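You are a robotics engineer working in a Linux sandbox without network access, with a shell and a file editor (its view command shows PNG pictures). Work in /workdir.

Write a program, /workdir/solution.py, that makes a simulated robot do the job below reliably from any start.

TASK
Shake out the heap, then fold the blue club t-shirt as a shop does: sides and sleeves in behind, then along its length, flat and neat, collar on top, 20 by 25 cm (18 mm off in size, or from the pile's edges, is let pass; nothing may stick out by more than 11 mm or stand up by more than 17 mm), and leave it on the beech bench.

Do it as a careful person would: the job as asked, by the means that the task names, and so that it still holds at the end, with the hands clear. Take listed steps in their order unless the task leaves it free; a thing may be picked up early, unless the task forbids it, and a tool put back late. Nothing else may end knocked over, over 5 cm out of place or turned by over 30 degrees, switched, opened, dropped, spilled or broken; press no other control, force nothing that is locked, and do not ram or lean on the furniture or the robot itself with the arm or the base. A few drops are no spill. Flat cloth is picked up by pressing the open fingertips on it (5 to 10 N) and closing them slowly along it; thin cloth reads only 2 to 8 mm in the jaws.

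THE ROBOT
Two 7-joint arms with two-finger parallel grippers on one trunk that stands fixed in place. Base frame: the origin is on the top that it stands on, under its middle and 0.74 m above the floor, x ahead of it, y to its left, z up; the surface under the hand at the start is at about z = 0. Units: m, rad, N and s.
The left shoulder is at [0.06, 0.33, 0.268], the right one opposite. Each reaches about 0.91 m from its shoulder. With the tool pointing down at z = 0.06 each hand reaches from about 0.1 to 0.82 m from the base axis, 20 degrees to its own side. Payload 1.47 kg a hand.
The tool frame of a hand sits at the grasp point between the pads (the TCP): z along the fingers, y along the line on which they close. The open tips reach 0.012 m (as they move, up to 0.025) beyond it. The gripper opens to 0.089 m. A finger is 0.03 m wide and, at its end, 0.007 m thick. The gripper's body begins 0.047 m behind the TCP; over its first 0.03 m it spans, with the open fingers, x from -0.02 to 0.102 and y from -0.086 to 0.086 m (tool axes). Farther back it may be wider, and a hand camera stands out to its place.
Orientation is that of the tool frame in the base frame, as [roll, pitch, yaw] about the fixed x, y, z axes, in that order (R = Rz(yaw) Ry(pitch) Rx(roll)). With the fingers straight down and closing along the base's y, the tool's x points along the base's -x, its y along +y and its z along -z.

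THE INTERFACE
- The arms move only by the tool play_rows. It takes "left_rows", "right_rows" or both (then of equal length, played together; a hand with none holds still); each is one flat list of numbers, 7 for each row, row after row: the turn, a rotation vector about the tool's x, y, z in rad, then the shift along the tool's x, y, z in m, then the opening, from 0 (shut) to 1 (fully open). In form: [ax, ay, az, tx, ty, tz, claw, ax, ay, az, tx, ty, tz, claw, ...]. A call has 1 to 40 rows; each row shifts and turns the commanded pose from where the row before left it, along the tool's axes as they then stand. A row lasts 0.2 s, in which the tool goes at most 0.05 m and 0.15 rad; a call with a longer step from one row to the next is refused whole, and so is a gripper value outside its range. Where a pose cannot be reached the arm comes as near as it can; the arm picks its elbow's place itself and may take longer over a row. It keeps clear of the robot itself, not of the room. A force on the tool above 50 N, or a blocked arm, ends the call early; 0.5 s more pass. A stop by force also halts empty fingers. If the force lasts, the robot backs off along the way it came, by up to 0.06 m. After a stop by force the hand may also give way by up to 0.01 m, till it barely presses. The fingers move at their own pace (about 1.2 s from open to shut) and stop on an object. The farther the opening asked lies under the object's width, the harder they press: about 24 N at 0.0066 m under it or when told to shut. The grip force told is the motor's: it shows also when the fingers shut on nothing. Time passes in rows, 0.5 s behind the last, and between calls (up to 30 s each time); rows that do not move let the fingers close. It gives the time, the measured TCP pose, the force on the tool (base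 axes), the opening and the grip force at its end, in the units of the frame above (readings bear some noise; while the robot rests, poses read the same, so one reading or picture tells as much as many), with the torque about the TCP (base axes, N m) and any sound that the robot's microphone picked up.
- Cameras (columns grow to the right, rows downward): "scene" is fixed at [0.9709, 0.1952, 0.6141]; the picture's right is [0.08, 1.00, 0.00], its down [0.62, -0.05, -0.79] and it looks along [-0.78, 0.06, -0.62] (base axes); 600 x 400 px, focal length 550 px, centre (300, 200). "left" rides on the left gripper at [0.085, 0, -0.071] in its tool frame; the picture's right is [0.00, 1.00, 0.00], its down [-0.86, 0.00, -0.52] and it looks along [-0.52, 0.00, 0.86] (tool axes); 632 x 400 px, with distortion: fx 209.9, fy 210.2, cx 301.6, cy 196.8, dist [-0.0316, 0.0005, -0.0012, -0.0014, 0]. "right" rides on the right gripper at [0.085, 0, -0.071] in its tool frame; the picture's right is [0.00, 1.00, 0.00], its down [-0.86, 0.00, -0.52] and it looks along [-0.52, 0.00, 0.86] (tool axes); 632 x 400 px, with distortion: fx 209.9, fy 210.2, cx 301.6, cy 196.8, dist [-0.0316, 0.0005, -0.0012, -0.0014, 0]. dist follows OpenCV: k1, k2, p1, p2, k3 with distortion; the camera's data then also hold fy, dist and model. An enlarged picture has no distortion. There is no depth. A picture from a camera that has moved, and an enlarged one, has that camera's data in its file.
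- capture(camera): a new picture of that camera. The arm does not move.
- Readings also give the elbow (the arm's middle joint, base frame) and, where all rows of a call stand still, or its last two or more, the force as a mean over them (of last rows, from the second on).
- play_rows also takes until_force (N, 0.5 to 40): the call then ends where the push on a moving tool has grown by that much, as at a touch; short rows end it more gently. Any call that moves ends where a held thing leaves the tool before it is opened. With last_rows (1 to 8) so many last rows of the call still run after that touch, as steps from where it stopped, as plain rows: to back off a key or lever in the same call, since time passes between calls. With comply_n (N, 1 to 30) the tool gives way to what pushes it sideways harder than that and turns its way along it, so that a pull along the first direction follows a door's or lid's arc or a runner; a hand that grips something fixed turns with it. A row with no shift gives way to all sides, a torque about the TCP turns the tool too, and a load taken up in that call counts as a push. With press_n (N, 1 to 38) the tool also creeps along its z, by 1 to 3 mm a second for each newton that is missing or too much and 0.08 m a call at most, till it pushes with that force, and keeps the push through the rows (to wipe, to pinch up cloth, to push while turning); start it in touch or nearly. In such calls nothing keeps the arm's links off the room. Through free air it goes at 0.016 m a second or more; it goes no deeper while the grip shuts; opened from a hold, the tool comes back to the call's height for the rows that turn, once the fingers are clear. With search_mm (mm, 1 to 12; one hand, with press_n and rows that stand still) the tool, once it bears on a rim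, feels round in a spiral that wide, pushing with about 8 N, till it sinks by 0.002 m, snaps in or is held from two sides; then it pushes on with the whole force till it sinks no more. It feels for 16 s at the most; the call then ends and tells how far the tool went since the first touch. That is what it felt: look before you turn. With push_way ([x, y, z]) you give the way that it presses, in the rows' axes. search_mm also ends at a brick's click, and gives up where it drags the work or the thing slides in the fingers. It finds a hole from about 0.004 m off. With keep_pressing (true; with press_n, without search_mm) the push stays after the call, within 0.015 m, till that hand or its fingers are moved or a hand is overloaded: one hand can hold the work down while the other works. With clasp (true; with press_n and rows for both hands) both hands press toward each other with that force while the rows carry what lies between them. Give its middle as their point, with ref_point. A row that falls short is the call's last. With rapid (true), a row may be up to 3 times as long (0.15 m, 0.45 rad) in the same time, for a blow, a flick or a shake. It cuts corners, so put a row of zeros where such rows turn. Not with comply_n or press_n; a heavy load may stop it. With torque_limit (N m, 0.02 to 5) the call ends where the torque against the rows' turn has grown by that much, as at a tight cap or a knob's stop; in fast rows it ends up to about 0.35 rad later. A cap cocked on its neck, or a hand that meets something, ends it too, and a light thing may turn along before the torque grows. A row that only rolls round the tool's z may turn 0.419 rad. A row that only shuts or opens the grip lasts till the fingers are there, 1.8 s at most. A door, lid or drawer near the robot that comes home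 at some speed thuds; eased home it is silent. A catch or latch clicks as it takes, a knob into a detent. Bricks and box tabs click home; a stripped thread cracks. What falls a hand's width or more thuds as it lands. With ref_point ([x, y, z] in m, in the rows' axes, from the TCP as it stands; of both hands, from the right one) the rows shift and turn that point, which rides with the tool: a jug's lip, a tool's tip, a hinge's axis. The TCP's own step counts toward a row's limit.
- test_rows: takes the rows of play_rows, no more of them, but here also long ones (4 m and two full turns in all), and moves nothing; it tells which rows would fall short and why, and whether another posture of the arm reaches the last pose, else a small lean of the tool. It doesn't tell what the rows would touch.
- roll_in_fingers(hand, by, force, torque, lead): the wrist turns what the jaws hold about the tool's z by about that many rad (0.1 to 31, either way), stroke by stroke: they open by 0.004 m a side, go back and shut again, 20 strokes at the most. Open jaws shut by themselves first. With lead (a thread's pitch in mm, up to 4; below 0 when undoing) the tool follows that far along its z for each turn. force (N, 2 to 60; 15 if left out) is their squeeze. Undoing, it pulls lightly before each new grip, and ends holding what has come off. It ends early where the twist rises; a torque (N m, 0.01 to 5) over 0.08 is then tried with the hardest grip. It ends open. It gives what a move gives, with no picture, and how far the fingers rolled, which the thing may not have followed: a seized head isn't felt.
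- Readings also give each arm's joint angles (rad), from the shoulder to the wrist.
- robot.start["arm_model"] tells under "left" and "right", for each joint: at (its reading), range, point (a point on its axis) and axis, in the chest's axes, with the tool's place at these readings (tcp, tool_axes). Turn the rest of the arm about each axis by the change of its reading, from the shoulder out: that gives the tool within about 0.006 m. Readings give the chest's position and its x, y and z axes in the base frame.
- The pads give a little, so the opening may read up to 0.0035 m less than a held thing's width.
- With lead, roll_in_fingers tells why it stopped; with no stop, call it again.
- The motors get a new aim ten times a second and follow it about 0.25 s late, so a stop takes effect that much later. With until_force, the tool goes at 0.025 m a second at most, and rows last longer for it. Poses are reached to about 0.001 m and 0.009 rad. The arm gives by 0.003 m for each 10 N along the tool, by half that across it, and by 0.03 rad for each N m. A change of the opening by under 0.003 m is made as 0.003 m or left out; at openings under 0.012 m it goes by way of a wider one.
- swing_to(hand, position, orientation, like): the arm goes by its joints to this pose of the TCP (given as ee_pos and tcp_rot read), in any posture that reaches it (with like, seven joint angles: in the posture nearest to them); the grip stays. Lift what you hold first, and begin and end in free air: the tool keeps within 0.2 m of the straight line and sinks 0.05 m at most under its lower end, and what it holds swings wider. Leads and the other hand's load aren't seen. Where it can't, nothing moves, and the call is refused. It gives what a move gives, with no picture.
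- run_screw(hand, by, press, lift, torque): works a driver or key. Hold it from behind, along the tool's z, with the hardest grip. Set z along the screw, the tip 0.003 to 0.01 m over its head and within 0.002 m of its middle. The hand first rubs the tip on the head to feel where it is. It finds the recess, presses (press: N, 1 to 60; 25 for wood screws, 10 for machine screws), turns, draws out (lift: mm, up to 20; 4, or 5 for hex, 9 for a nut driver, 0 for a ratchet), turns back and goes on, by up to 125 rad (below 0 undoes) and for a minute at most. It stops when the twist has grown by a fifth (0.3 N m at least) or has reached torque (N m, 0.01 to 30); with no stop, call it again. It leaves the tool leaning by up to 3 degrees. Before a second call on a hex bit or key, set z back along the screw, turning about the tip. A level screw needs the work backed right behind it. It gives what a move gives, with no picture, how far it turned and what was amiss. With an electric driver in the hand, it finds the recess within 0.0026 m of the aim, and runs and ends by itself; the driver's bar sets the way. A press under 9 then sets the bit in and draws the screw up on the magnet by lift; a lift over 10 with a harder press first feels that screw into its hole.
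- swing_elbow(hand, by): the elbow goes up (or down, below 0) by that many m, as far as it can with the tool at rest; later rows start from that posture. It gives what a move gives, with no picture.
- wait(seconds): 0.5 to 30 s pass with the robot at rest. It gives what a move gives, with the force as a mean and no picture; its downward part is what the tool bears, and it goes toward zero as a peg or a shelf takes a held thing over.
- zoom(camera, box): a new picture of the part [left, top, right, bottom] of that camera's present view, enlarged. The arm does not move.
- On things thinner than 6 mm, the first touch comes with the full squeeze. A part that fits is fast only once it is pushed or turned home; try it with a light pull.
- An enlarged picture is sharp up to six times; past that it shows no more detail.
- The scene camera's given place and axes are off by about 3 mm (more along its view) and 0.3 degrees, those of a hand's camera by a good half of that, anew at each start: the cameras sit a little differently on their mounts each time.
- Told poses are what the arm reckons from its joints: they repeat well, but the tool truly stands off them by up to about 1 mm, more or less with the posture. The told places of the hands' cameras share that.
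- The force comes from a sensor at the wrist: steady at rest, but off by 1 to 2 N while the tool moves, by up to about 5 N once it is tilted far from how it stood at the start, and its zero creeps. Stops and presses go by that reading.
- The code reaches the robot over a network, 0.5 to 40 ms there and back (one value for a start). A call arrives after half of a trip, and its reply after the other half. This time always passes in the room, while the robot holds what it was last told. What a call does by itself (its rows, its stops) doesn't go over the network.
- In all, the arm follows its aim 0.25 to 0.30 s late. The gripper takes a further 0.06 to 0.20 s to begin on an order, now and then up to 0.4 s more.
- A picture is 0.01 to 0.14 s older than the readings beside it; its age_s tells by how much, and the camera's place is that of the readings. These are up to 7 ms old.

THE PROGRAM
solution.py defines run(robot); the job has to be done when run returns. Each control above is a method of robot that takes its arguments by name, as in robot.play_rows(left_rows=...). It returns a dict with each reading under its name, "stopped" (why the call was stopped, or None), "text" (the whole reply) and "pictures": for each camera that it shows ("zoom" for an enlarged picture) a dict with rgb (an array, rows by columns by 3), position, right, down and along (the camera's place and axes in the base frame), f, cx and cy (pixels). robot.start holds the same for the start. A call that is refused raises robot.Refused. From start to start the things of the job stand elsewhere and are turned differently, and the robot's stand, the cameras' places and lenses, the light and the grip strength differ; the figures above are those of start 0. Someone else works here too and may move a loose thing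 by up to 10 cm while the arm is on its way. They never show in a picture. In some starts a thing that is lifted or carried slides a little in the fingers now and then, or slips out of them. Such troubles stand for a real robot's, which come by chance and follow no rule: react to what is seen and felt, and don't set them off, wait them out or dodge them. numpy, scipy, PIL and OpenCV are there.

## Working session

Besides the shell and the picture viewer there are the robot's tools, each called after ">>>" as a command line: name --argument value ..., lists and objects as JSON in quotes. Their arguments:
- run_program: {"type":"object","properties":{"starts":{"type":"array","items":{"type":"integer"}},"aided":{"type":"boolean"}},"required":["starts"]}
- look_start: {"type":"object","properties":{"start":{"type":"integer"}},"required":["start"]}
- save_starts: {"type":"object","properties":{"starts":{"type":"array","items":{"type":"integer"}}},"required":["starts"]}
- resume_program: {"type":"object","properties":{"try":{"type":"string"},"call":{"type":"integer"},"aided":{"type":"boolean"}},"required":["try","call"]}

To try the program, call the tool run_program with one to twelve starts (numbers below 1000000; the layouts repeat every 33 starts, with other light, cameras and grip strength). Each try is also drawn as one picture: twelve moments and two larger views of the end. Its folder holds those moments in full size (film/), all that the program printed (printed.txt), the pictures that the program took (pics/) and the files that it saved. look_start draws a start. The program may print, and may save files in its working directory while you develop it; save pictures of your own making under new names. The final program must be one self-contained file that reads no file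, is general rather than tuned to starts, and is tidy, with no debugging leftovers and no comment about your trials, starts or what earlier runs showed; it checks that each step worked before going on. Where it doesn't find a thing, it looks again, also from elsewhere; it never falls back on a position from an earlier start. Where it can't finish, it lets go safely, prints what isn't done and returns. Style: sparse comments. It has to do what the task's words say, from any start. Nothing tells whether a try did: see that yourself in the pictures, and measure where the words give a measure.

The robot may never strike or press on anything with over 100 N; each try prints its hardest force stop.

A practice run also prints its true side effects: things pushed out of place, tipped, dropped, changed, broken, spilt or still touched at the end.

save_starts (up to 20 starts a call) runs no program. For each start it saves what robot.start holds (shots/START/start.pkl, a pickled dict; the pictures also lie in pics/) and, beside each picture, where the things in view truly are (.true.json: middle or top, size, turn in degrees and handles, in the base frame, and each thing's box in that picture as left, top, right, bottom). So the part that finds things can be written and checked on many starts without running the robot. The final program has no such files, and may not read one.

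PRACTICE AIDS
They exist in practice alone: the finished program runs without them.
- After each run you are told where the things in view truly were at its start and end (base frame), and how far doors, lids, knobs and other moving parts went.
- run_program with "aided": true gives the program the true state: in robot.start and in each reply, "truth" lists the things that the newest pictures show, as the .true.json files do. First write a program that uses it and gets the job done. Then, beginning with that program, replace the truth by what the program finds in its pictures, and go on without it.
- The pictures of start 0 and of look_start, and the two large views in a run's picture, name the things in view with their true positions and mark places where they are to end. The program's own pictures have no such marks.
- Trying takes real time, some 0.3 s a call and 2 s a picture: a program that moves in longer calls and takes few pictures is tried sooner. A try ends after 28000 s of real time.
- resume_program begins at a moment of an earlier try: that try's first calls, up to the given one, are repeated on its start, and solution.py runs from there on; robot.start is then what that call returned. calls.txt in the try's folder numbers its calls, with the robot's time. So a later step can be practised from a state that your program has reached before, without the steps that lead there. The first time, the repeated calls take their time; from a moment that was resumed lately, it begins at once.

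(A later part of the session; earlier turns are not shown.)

```bash
cd /workdir && cat build.sh && wc -l src/* && cat src/a_base.py src/b_see.py
```

```text
#!/bin/sh
cd /workdir && cat src/a_base.py src/b_see.py src/b_tee.py src/c_plan.py src/c_hold.py src/d_ops.py src/e_main.py > solution.py
   263 src/a_base.py
   378 src/b_see.py
   102 src/b_tee.py
   321 src/c_hold.py
   248 src/c_plan.py
   334 src/d_ops.py
    32 src/e1.py
    84 src/e2.py
    50 src/e3.py
    30 src/e4.py
   131 src/e5.py
   224 src/e_main.py
    37 src/kin.py
    90 src/lib0.py
    31 src/vis0.py
  2355 total
import pickle, time, traceback  # dev
import itertools
import re
from collections import namedtuple
from functools import lru_cache

import cv2
import numpy as np
from scipy import ndimage
from scipy.spatial.transform import Rotation

HANDS = ("left", "right")
SIDE = {"left": 1, "right": -1}
SHOULDER = {h: np.array([0.06, 0.33 * s]) for h, s in SIDE.items()}
SHOULDER_Z = 0.268
TIP = 0.025          # shut fingertips beyond the TCP
ARM = 0.625          # longest comfortable span from shoulder to wrist
WRIST_TURN = 2.85    # most yaw of a hand from its arm's heading
CLEAR_Z = 0.16       # fingertip height for travel
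UP = np.array([0.0, 0.0, 1.0])
LOG, T0 = open("log.txt", "a"), time.time()  # dev
def note(*a): print(f"[{time.time() - T0:.0f}]", *[np.round(x, 3).tolist() if isinstance(x, (np.ndarray, float)) else x for x in a], file=LOG, flush=True)  # dev


class Trouble(Exception):
    """A step went wrong in a way that a fresh look may mend."""


class Short(Trouble):
    """An arm could not come to the pose of some row."""

    def __init__(self, row):
        super().__init__("a hand fell short")
        self.row = row


class Stuck(Exception):
    """The job cannot go on."""


def norm(v):
    return np.linalg.norm(v, axis=-1)


def col(v):
    return np.asarray(v, float)[..., None]


def unit(v):
    return v / col(norm(v) + 1e-12)


def heading(v):
    return np.arctan2(v[..., 1], v[..., 0])


def way(angle):
    return np.stack([np.cos(angle), np.sin(angle)], -1)


def perp(v):
    return np.stack([-v[..., 1], v[..., 0]], -1)


def dot(a, b):
    return (a * b).sum(-1)


def wrap(angle):
    return (angle + np.pi) % (2 * np.pi) - np.pi


def over(value, limit):
    return np.maximum(value - limit, 0)


def pose(xy, z, yaw, lean=(0, 0), claw=0.0):
    """Fingertips at xy, z; the camera on the side that yaw points to; the fingers swung toward lean."""
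    parts = np.asarray(xy, float), col(z), col(yaw), np.asarray(lean, float), col(claw)
    shape = np.broadcast_shapes(*(p.shape[:-1] for p in parts))
    return np.concatenate([np.broadcast_to(p, shape + p.shape[-1:]) for p in parts], -1)


def lifted(p, z=None, claw=None):
    return np.array([*p[:2], p[2] if z is None else z, *p[3:6], p[6] if claw is None else claw])


def tool(p):
    turn = Rotation.from_rotvec([p[5], -p[4], 0]) * Rotation.from_rotvec(UP * p[3])
    axes = turn.as_matrix() * [1, -1, -1]
    return p[:3] - TIP * axes[:, 2], axes


@lru_cache(None)
def easy_tilts(z):
    """For each centimetre of reach, the least outward tilt at which an arm is neither stretched nor cramped."""
    tilts = np.array(sorted(np.arange(-0.8, 1.21, 0.02), key=abs))
    reach = col(np.arange(100) / 100) - 0.272 * np.sin(tilts) - 0.076 * np.cos(tilts)
    height = z + 0.272 * np.cos(tilts) - 0.076 * np.sin(tilts) - SHOULDER_Z
    return tilts[np.argmin(over(np.hypot(reach, height), ARM - 0.015) + over(0.26, reach), 1)]


def airborne(hand, xy, z, yaw=0.0):
    out = xy - SHOULDER[hand]
    tilt = np.interp(100 * norm(out), np.arange(100), easy_tilts(round(float(z), 2)))
    return pose(xy, z, yaw, unit(out) * col(tilt))


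def other(hand):
    return HANDS[hand == "left"]


def part(ways, index):
    return {h: w[index] for h, w in ways.items()}


class Arms:
    def __init__(self, robot):
        self.robot = robot
        self.state = robot.start
        self.claw = {h: min(self.gap(h) / 0.089, 1.0) for h in HANDS}

    def gap(self, hand):
        return self.state[hand + "_finger_gap"]

    def force(self, hand):
        return np.array(self.state[hand + "_force"])

    def joints(self, hand):
        return np.array(self.state[hand + "_joint angles"])

    def frame(self, hand):
        return (np.array(self.state[hand + "_ee_pos"]),
                Rotation.from_euler("xyz", self.state[hand + "_tcp_rot"]).as_matrix())

    def pose(self, hand):
        tcp, axes = self.frame(hand)
        tip, along = tcp + TIP * axes[:, 2], axes[:, 2]
        lean = unit(along[:2]) * np.arccos(np.clip(-along[2], -1, 1))
        yaw = heading(Rotation.from_rotvec([-lean[1], lean[0], 0]).apply(axes[:, 0]))
        rough = heading(tip[:2] - SHOULDER[hand]) + SIDE[hand] * self.joints(hand)[6]
        return pose(tip[:2], tip[2], rough + wrap(yaw - rough), lean, self.claw[hand])

    def is_at(self, hand, p):
        now = self.pose(hand)
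        return norm(now[:3] - p[:3]) < 0.012 and abs(now[3] - p[3]) < 0.2

    def rows(self, hand, path):
        tcp, axes = self.frame(hand)
        rows = []
        for p in path:
            to, turned = tool(p)
            rows += [*Rotation.from_matrix(axes.T @ turned).as_rotvec(), *(axes.T @ (to - tcp)), p[6]]
            tcp, axes = to, turned
        return [float(v) for v in rows]

    def play(self, paths, **options):
        """Plays one pose a row; tells why the call stopped early, if it did."""
        count = len(next(iter(paths.values())))
        for first in range(0, count, 40):
            some = part(paths, slice(first, first + 40))
            self.state = self.robot.play_rows(**{h + "_rows": self.rows(h, p) for h, p in some.items()}, **options)
            self.claw.update({h: p[-1][6] for h, p in some.items()})
            note("   play", self.state["clock"], count, options, *[x for h in paths for x in (h[0], self.pose(h)[:3], self.gap(h), self.force(h), self.joints(h).round(1), round(self.state[h + '_elbow'][0], 2))], self.state["stopped"] or "")  # dev
            short = re.search(r"out of reach\D*(\d*)", self.state["text"])
            if short: note("   !!", [l for l in self.state["text"].split("\n") if "out of reach" in l])  # dev
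            if short and not all(self.is_at(h, p[-1]) for h, p in some.items()):
                raise Short(first + int(short[1] or 1) - 1)
            if self.state["stopped"]:
                if "until_force" not in options or "limit" in self.state["stopped"] or "blocked" in self.state["stopped"]:
                    raise Trouble(self.state["stopped"])
                return self.state["stopped"]

    def paths(self, ways, step, turn):
        """Cuts equally many waypoints for each hand into rows; also tells which waypoint each row leads to."""
        points = {h: [self.pose(h), *w] for h, w in ways.items()}
        paths, leads = {h: [] for h in ways}, []
        for i in range(len(next(iter(ways.values())))):
            legs = {h: p[i + 1] - p[i] for h, p in points.items()}
            count = max(max(norm(d[:3]) / step, (abs(d[3]) + norm(d[4:6])) / turn) for d in legs.values())
            count = max(1, int(np.ceil(count)))
            leads += [i] * count
            for h, leg in legs.items():
                paths[h] += [lifted(points[h][i] + leg * k / count, claw=points[h][i + 1][6])
                             for k in range(1, count + 1)]
        return paths, leads

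    def move(self, ways, step=0.045, **options):
        """Goes through the waypoints, leaving out any but the last that stays out of reach with the elbows raised."""
        if step > 0.045:
            options["rapid"] = True
        raised = False
        while True:
            paths, leads = self.paths(ways, step, 0.3 if step > 0.045 else 0.13)
            try:
                return self.play(paths, **options)
            except Short as short:
                skip = raised or not self.raise_elbows(ways)
                ahead, raised = leads[short.row] + skip, True
                if ahead > leads[-1]:
                    raise
                ways = part(ways, slice(ahead, None))

    def raise_elbows(self, hands):
        drooping = [h for h in hands if abs(self.joints(h)[2]) > 0.6]
        for hand in drooping:
            try:
                self.state = self.robot.swing_elbow(hand=hand, by=0.2)
                note("   elbow", hand, self.joints(hand).round(1), self.state["text"][:200])  # dev
            except self.robot.Refused:
                continue
        return bool(drooping)

    def can(self, ways):
        paths, _ = self.paths(ways, 0.15, 0.7)
        try:
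            reply = self.robot.test_rows(**{h + "_rows": self.rows(h, p[:40]) for h, p in paths.items()})
        except self.robot.Refused as refusal:
            note("   test refused", str(refusal))  # dev
            return False
        if "fall short" in reply["text"]: note("   test:", reply["text"])  # dev
        return "would fall short" not in reply["text"]

    def swing(self, hand, p):
        """Goes by the joints, ending with the elbow over the arm's own line; False if the robot refuses."""
        now, joints = self.pose(hand), self.joints(hand)
        if norm(now[:3] - p[:3]) < 0.004 and norm(now[3:6] - p[3:6]) < 0.03 and abs(joints[2]) < 0.5:
            return True
        tcp, axes = tool(p)
        out = heading(p[:2] - SHOULDER[hand])
        like = np.array([-SIDE[hand] * out, -0.3, 0, 1.9, 0, 1.3, SIDE[hand] * (p[3] - out)])
        try:
            self.state = self.robot.swing_to(hand=hand, position=tcp.tolist(), like=like.tolist(),
                                             orientation=Rotation.from_matrix(axes).as_euler("xyz").tolist())
        except self.robot.Refused as refusal:
            note("   swing refused", hand, p, str(refusal))  # dev
            return False
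        note("   swing", self.state["clock"], hand[0], self.pose(hand), self.joints(hand).round(1), self.state["stopped"] or "")  # dev
        if self.state["stopped"]:
            raise Trouble(self.state["stopped"])
        return True

    def travel(self, goals):
        """Takes the hands through free air to their goals, whichever can go first."""
        waiting = [h for h, p in goals.items() if not self.swing(h, p)]
        if waiting and (len(waiting) == len(goals) or not self.swing(waiting[0], goals[waiting[0]])):
            return False
        claws = {h: [lifted(self.pose(h), claw=p[6])] for h, p in goals.items() if abs(p[6] - self.claw[h]) > 0.05}
        if claws:
            self.play(claws)
        return True

    def open_hands(self):
        self.state = self.robot.play_rows(**{h + "_rows": [0, 0, 0, 0, 0, 0, 0.5] for h in HANDS})
        self.claw = dict.fromkeys(HANDS, 0.5)

    def picture(self, camera):
        reply = self.robot.capture(camera=camera)
        if "truth" in reply: self.truth = reply["truth"]  # dev
        return reply["pictures"][camera]

    def zoom(self, camera, box):
        return self.robot.zoom(camera=camera, box=[int(v) for v in box])["pictures"]["zoom"]


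WORLD = (-0.3, -0.9), (0.95, 0.9)
TUB, TUB_Z = np.array([0.296, 0.226]), 0.085
WIDTH, LENGTH = 0.2, 0.25
LOGO_TO_COLLAR = 0.159
Corner = namedtuple("Corner", "xy out turn")


def project(pic, points):
    d = points - pic["position"]
    depth = np.maximum(d @ pic["along"], 1e-3)
    x, y = d @ pic["right"] / depth, d @ pic["down"] / depth
    if "dist" in pic:
        k1, k2, p1, p2, _ = pic["dist"]
        r2 = np.minimum(x * x + y * y, 6.0)
        k = 1 + k1 * r2 + k2 * r2 * r2
        x, y = x * k + 2 * p1 * x * y + p2 * (r2 + 2 * x * x), y * k + p1 * (r2 + 2 * y * y) + 2 * p2 * x * y
    return np.stack([pic["f"] * x + pic["cx"], pic.get("fy", pic["f"]) * y + pic["cy"]], -1)


def framing(pic, points):
    """The part of a picture, of its own proportions, that holds these points."""
    pixels, size = project(pic, points), np.array(pic["rgb"].shape[1::-1])
    half = size / 2 * min((np.ptp(pixels, axis=0) / size).max(), 1)
    middle = np.clip((pixels.min(0) + pixels.max(0)) / 2, half, size - half)
    return np.r_[middle - half, middle + half]


class Grid:
    """Square cells on the bench's plane; rows run along x, columns along y."""

    def __init__(self, low, high, cell):
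        self.low, self.cell = np.array(low, float), cell
        self.shape = tuple(np.ceil((np.array(high) - self.low) / cell).astype(int))

    def points(self):
        return self.xy(np.moveaxis(np.indices(self.shape, np.float32), 0, -1))

    def xy(self, index):
        return self.low + index * self.cell

    def index(self, xy):
        return (xy - self.low) / self.cell

    def at(self, field, xy):
        i = np.rint(self.index(xy)).astype(int)
        return field[np.clip(i[..., 0], 0, self.shape[0] - 1), np.clip(i[..., 1], 0, self.shape[1] - 1)]

    def pixels(self, pic, z=0.0):
        xy = self.points()
        return (project(pic, np.dstack([xy, np.full(self.shape, z)])) - 0.5).astype(np.float32)

    def depth(self, mask):
        """Signed distance into the mask."""
        inside, outside = (cv2.distanceTransform(m.astype(np.uint8), cv2.DIST_L2, cv2.DIST_MASK_PRECISE) for m in (mask, ~mask))
        return np.clip((inside - outside) * self.cell, -2, 2)


def sample(image, pixels):
    return cv2.remap(image, pixels[..., 0], pixels[..., 1], cv2.INTER_LINEAR)


def disc(radius):
    return cv2.getStructuringElement(cv2.MORPH_ELLIPSE, (2 * radius + 1, 2 * radius + 1))


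def morph(mask, operation, radius):
    return cv2.morphologyEx(mask.astype(np.uint8), operation, disc(radius)) > 0


def largest(mask):
    labels, count = ndimage.label(mask)
    return labels == 1 + np.argmax(np.bincount(labels.ravel())[1:]) if count else mask


def convex(mask):
    hull = cv2.convexHull(cv2.findNonZero(mask.astype(np.uint8)))
    return cv2.fillConvexPoly(np.zeros(mask.shape, np.uint8), hull, 1) > 0


def logs(rgb, blur):
    return np.log(cv2.GaussianBlur(rgb.astype(np.float32), (0, 0), blur) + 4)


def blueness(rgb, blur=0.8):
    light = logs(rgb, blur)
    return light[..., 2] - light[..., 0]


def past_fingers(pic):
    """Where a hand's camera sees past its own open gripper."""
    mask = np.ones(pic["rgb"].shape[:2], np.uint8)
    outline = [(0, 400), (0, 385), (110, 315), (195, 222), (228, 222), (235, 275), (195, 342), (412, 342),
               (370, 275), (375, 222), (408, 222), (490, 315), (632, 385), (632, 400)]
    cv2.fillPoly(mask, [np.array(outline)], 0)
    return mask


def find_tub(pics, allowed, known=None):
    """Fits the tub's bright rim round a pale inside: (match, middle, turn), and the match at the known place."""
    grid = Grid(*WORLD, 0.004) if known is None else Grid(known[0] - 0.35, known[0] + 0.35, 0.004)
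    rim, pale, count = (np.zeros(grid.shape, np.float32) for _ in range(3))
    for pic in pics:
        pixels = grid.pixels(pic, TUB_Z)
        seen = sample(past_fingers(pic), pixels) > 0
        light = logs(pic["rgb"], 0.7)[..., 2]
        ridge = np.clip(light - cv2.morphologyEx(light, cv2.MORPH_OPEN, disc(3)), 0, 0.15) / 0.15
        blue = sample(blueness(pic["rgb"], 2), pixels)
        wood = np.percentile(blue[seen], 30) if seen.any() else 0
        rim += seen * sample(ridge, pixels)
        pale += seen * (blue > wood + 0.2) * (blue < wood + 0.8)
        count += seen
    rim, pale = cv2.GaussianBlur(rim / np.maximum(count, 1), (0, 0), 0.8), pale / np.maximum(count, 1)
    offsets = (np.moveaxis(np.indices((111, 111)), 0, -1) - 55) * grid.cell
    best, stayed, possible = (-np.inf, None, None), 0, allowed(grid.points())
    for turn in np.radians(np.arange(0, 180, 2)):
        out = beyond_tub(offsets, turn)
        line, inside, round_it = np.exp(-(out / 0.003) ** 2), out < -0.04, (out > 0.01) & (out < 0.025)
        score = possible * (cv2.filter2D(rim, -1, line / line.sum() - round_it / round_it.sum())
                            + 0.3 * cv2.filter2D(pale, -1, inside / inside.sum() - round_it / round_it.sum()))
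        i = np.unravel_index(np.argmax(score), score.shape)
        if score[i] > best[0]:
            best = score[i], grid.xy(np.array(i)), turn
        if known is not None and abs(np.sin(turn - known[1])) < 0.05:
            stayed = max(stayed, score[norm(grid.points() - known[0]) < 0.01].max())
    return best, stayed


def beyond_tub(offsets, turn):
    return (np.abs(offsets @ np.array([way(turn), perp(way(turn))]).T) - TUB / 2).max(-1)


def surfaces(pic, grid, shirt):
    """Where a picture shows the bench's wood or the shirt, the floor's redder wood, and other things."""
    pixels = grid.pixels(pic)
    light = sample(logs(pic["rgb"], 1.2), pixels)
    seen = (sample(past_fingers(pic), pixels) > 0) & (light[..., 0] > np.log(30))
    rg, gb = light[..., 0] - light[..., 1], light[..., 1] - light[..., 2]
    blue, outside = seen & (rg + gb < -0.15), -grid.depth(shirt)
    ring = seen & (outside > 0.02) & (outside < 0.12) & (gb > 0.15)
    if ring.sum() < 100:
        return np.zeros((3, *grid.shape), bool)
    ring &= gb > 0.7 * np.percentile(gb[ring], 80)
    tint = gb - np.median(gb[ring])
    red = rg - 0.5 * gb
    red = cv2.GaussianBlur(red - np.median(red[ring]), (0, 0), 1.2)
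    wood = seen & (tint > -0.13) & (tint < 0.2) & (red < 0.04) & (red > -0.08)
    floor = seen & (tint > -0.1) & (tint < 0.3) & (red >= 0.04) & (red < 0.25)
    return np.array([wood | blue, morph(floor, cv2.MORPH_OPEN, 2), seen & ~wood & ~floor & ~blue])


def blue_cells(pic, grid):
    pixels = grid.pixels(pic, 0.004)
    return (sample(blueness(pic["rgb"]), pixels) > 0.15) & (sample(past_fingers(pic), pixels) > 0)


class Bench:
    """A map of the bench: where cloth may lie, and what the hands must keep off."""

    def __init__(self, pics, earlier=None):
        grid = self.grid = Grid(*WORLD, 0.005)
        xy = grid.points()
        self.shirt = largest(morph(sum(blue_cells(pic, grid) for pic in pics) >= 2, cv2.MORPH_OPEN, 1))
        if self.shirt.sum() * grid.cell ** 2 < 0.006:
            raise Trouble("the shirt is not in view")
        votes = np.array([surfaces(pic, grid, self.shirt) for pic in pics])
        self.top = earlier.top if earlier else convex(self.open_top(votes))
        self.top_field, self.shunned = grid.depth(self.top), earlier.shunned if earlier else []
        (match, *place), _ = find_tub(pics, self.holds_tub)
        note("TUB", match, place[0], np.degrees(place[1]))  # dev
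        self.tub, self.tub_home = place if match > 0.17 else None, earlier and earlier.tub_home
        self.body = (norm(xy) < 0.06) | (norm(xy - SHOULDER["left"]) < 0.07) | (norm(xy - SHOULDER["right"]) < 0.07)
        taken = self.body.copy()
        if self.tub:
            taken |= beyond_tub(xy - place[0], place[1]) < 0.004
            for vote, pic in zip(votes, pics):
                ray = (pic["position"][:2] - xy) / pic["position"][2]
                vote &= np.min([beyond_tub(xy + z * ray - place[0], place[1]) for z in (0, TUB_Z / 2, TUB_Z)], 0) > 0.006
        free = self.open_top(votes)
        void = morph(~free & votes[:, :2].any((0, 1)), cv2.MORPH_OPEN, 7)
        self.free, self.solid = free & self.top & ~taken, morph(~free & ~void, cv2.MORPH_OPEN, 2) | taken
        self.wall_field = grid.depth(~morph(self.solid & ~self.top, cv2.MORPH_OPEN, 8))
        self.room_field, self.air_field = grid.depth(self.free), grid.depth(~self.solid)

    def open_top(self, votes):
        wood, floor, other = votes.sum(0)
        free = morph((2 * wood > other) & (wood > floor), cv2.MORPH_CLOSE, 2) | self.shirt
        labels, _ = ndimage.label(morph(free, cv2.MORPH_OPEN, 5))
        return labels == 1 + np.bincount(labels[self.shirt], minlength=2)[1:].argmax()

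    def holds_tub(self, xy):
        return self.grid.at(self.top_field, xy) > 0.08

    def tub_places(self, pile=None):
        """Where the tub could be slid to in a straight line without meeting anything."""
        middle, turn = self.tub
        xy = self.grid.points()
        cloth = pile.holds(xy) if pile else self.shirt
        clear = (self.free | (beyond_tub(xy - middle, turn) < 0.08)) & self.top & ~cloth & ~self.body
        offsets = (np.moveaxis(np.indices((91, 91)), 0, -1) - 45) * self.grid.cell
        fits = cv2.erode(clear.astype(np.uint8), (beyond_tub(offsets, turn) < 0.005).astype(np.uint8), borderValue=0) > 0
        places = xy[::2, ::2][fits[::2, ::2]]
        fits |= norm(xy - middle) < 0.04
        return places[self.grid.at(fits, middle + np.linspace(0, 1, 20)[:, None, None] * (places - middle)).all(0)]

    def in_tubs_place(self, xy):
        """How far the points reach into the place that the tub is to go back to."""
        return -beyond_tub(xy - self.tub_home[0], self.tub_home[1]) if self.tub_home else np.full(xy.shape[:-1], -1.0)

    def tub_moved(self, pics):
        if self.tub is None:
            return False
        (match, middle, _), stayed = find_tub(pics, lambda xy: norm(xy - self.tub[0]) < 0.13, self.tub)
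        note("  tub check", match, stayed, middle - self.tub[0])  # dev
        return match > 0.2 and stayed < 0.65 * match

    def room(self, xy):
        return self.grid.at(self.room_field, xy)

    def air(self, xy):
        return self.grid.at(self.air_field, xy)

    def wall(self, xy):
        return self.grid.at(self.wall_field, xy)


def hem_middle(pic, hem, toward):
    """The middle of the folded strip's end, sought near hem; None if that does not show."""
    along, across = np.arange(-0.11, 0.07, 0.001), np.arange(-0.16, 0.16, 0.001)
    xy = hem + along[:, None, None] * toward + col(across) * perp(toward)
    pixels = project(pic, np.dstack([xy, np.full(xy.shape[:2], 0.005)])) - 0.5
    cloth = largest(sample(blueness(pic["rgb"]), pixels.astype(np.float32)) > 0.15)
    end = int(np.percentile(cloth[:, np.abs(across) < 0.06].sum(0), 30))
    if not 45 < end < len(along) - 5:
        return None
    sides = across[cloth[end - 40:end - 10].mean(0) > 0.5]
    note("  hem", along[end], sides[[0, -1]] if len(sides) else None)  # dev
    if 170 < len(sides) < 250:
        return hem + along[end] * toward + sides.mean() * perp(toward)


class Shape:
    """The shirt as seen from above: its mask, and its outline anticlockwise in steps of STEP."""
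    STEP = 0.002

    def __init__(self, whole, tiles, z=0.004):
        coarse = Grid(*WORLD, 0.004)
        xy = coarse.points()[self.find(whole, coarse)]
        grid = self.grid = Grid(xy.min(0) - 0.03, xy.max(0) + 0.03, 0.0005)
        total = sample(whole["rgb"], grid.pixels(whole, z)).astype(np.float32) * 1e-3
        weight = np.full(grid.shape, 1e-3, np.float32)
        for tile in tiles:
            pixels = grid.pixels(tile, z)
            rows, cols = tile["rgb"].shape[:2]
            inside = np.minimum(np.minimum(pixels[..., 0], cols - 1 - pixels[..., 0]),
                                np.minimum(pixels[..., 1], rows - 1 - pixels[..., 1]))
            share = np.clip((inside - 2) / 20, 0, 1)
            total += sample(tile["rgb"], pixels) * share[..., None]
            weight += share
        self.rgb = total / weight[..., None]
        self.blue = blueness(self.rgb, 1.5)
        share = np.interp(self.blue, np.percentile(self.blue, (10, 90)), (0, 1))
        mask = largest(morph(morph(share > 0.5, cv2.MORPH_OPEN, 2), cv2.MORPH_CLOSE, 8))
        lettering = morph((share > 0.27) & ~mask & convex(mask) & (grid.depth(mask) > -0.015), cv2.MORPH_OPEN, 3)
        self.mask = ndimage.binary_fill_holes(largest(morph(mask | lettering, cv2.MORPH_CLOSE, 8)))
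        self.area = self.mask.sum() * grid.cell ** 2
        self.middle = grid.xy(np.array(ndimage.center_of_mass(self.mask)))
        self.depth_field = grid.depth(self.mask)
        ring = cv2.findContours(self.mask.astype(np.uint8), cv2.RETR_EXTERNAL, cv2.CHAIN_APPROX_NONE)[0][0]
        ring = ndimage.gaussian_filter1d(grid.xy(ring[:, 0, ::-1]), 3, axis=0, mode="wrap")
        if dot(perp(ring), np.roll(ring, -1, 0)).sum() < 0:
            ring = ring[::-1]
        self.outline = resample(ring, self.STEP)
        self.out = outward(self.outline, 3)
        self.corners = self.find_corners()
        xy, inside = grid.points()[::8, ::8], self.depth_field[::8, ::8] > 0.004
        light = logs(self.rgb, 1.5)
        tint = light[::8, ::8] - np.median(light[self.mask], 0)
        self.cells = xy[::2, ::2][inside[::2, ::2]]
        self.orange = xy[inside & (tint[..., 0] > 0.35) & (tint[..., 2] < 0.02)]
        self.white = xy[inside & (tint[..., 0] > 0.5) & (tint[..., 2] > 0.1)]

    @staticmethod
    def find(pic, grid):
        mask = largest(morph(blue_cells(pic, grid), cv2.MORPH_OPEN, 1))
        if mask.sum() * grid.cell ** 2 < 0.006:
            raise Trouble("the shirt is not in view")
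        return mask

    def depth(self, xy):
        return self.grid.at(self.depth_field, xy)

    def find_corners(self, reach=0.03, least=0.6):
        k = int(reach / self.STEP)
        before = unit(self.outline - np.roll(self.outline, k, 0))
        after = unit(np.roll(self.outline, -k, 0) - self.outline)
        turn = wrap(heading(after) - heading(before))
        peaks = np.flatnonzero((turn >= min(least, turn.max())) & (turn == ndimage.maximum_filter1d(turn, k + 1, mode="wrap")))
        return [Corner(self.outline[i], unit(before[i] - after[i]), turn[i]) for i in peaks]


class Box:
    """The rectangle that a folded shirt fills, with up toward the collar, and how neatly it does."""

    def __init__(self, shape, up):
        turn = heading(up)
        for slack in (0.6, 0.2, 0.1):
            off = wrap(4 * (heading(shape.out) - turn)) / 4
            turn += np.average(off, weights=np.exp(-(off / slack) ** 2))
        self.up, self.right = way(turn), -perp(way(turn))
        own, out = (v @ np.array([self.right, self.up]).T for v in (shape.outline, shape.out))
        edges = [s * own[s * out[:, k] > min(0.8, 0.9 * (s * out[:, k]).max()), k] for k in (0, 1) for s in (-1, 1)]
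        left, right, low, high = (np.percentile(e, 60) for e in edges)
        self.size = np.array([left + right, low + high])
        self.middle = (right - left) / 2 * self.right + (high - low) / 2 * self.up
        self.outline = own - [(right - left) / 2, (high - low) / 2]
        self.proud = np.r_[-self.outline.min(0), self.outline.max(0)] - np.tile(self.size / 2, 2)
        self.filled = shape.area / self.size.prod()

    def at(self, u, v):
        return self.middle + u * self.right + v * self.up

    def holds(self, xy):
        return (np.abs((xy - self.middle) @ np.array([self.right, self.up]).T) < self.size / 2).all(-1)


def relief(pair, grid, inside):
    """The height of each cell, found by matching the cloth's grain in two views."""
    def mean(field, blur=4):
        return cv2.GaussianBlur(field, (0, 0), blur)

    grains = [light - mean(light, 6) for light in (logs(pic["rgb"], 1).sum(-1) for pic in pair)]
    levels, match = np.arange(-0.01, 0.08, 0.001), []
    for z in levels:
        a, b = (sample(grain, grid.pixels(pic, z)) for grain, pic in zip(grains, pair))
        match.append(mean(inside * np.clip(a * b / np.sqrt(mean(a * a) * mean(b * b) + 1e-12), -2, 2)))
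    around = ndimage.maximum_filter1d([mean(m, 12) for m in match], 9, axis=0)
    best = np.argmax(match + 2 * ndimage.gaussian_filter1d(around, 3, axis=0), 0)
    best = cv2.medianBlur(best.astype(np.uint8), 13)
    smooth = largest(inside & (cv2.morphologyEx(best, cv2.MORPH_GRADIENT, disc(3)) < 9))
    return np.where(smooth, levels[best], np.median(levels[best][smooth]))


class Pile(Box):
    """The folded shirt: how far its collar is from the middle of its top edge, and how far each part stands up."""
    BLUR = 0.003     # how much larger than it is the pile looks

    def __init__(self, shape, up, pair=None):
        super().__init__(shape, up)
        axes = np.array([self.right, self.up]).T
        logo = (shape.orange - self.middle) @ axes
        self.collar = np.full(2, np.inf)
        if len(logo) > 20:
            self.collar = np.percentile(logo, (3, 97), axis=0).mean(0) + [0, LOGO_TO_COLLAR - self.size[1] / 2]
        grid = Grid(self.middle - 0.17, self.middle + 0.17, 0.001)
        depth = shape.depth(grid.points())
        inside = depth > 0.016
        z = (relief(pair, grid, depth > 0.01) if pair else np.zeros(grid.shape))[inside]
        self.cells, self.rise = (grid.points()[inside] - self.middle) @ axes, z - np.median(z)
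        self.off_size = np.abs(self.size - self.BLUR - [WIDTH, LENGTH]).max()
        note("PILE size", self.size, "proud", self.proud, "filled", self.filled, "collar", self.collar, "height", np.median(z), self.rise.max())  # dev

    def flaw(self):
        """The worst of its measures, as a share of what is let pass."""
        return max(self.off_size / 0.018, self.proud.max() / 0.011, self.rise.max() / 0.017,
                   np.abs(self.collar).max() / 0.018)

    def humps(self, with_ends):
        """Where to pat, from the collar to the fold: wherever it stands up, and all along both ends if so wished."""
        limit, spots = self.size / 2 - 0.02, []
        rise = np.where(with_ends & (np.abs(self.cells[:, 1]) > limit[1] - 0.018), 0, self.rise)
        while not spots or len(spots) < (4 if with_ends else 9) and rise.max() > 0.002:
            top = self.cells[rise.argmax()]
            spots.append(np.clip(top, -limit, limit))
            rise[norm(self.cells - top) < 0.035] = 0
        collar, fold = ([limit * (u, s) for u in np.linspace(-s, s, 6) if with_ends] for s in (1, -1))
        return np.array([self.at(*uv) for uv in collar + sorted(spots, key=lambda uv: -uv[1]) + fold])
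```

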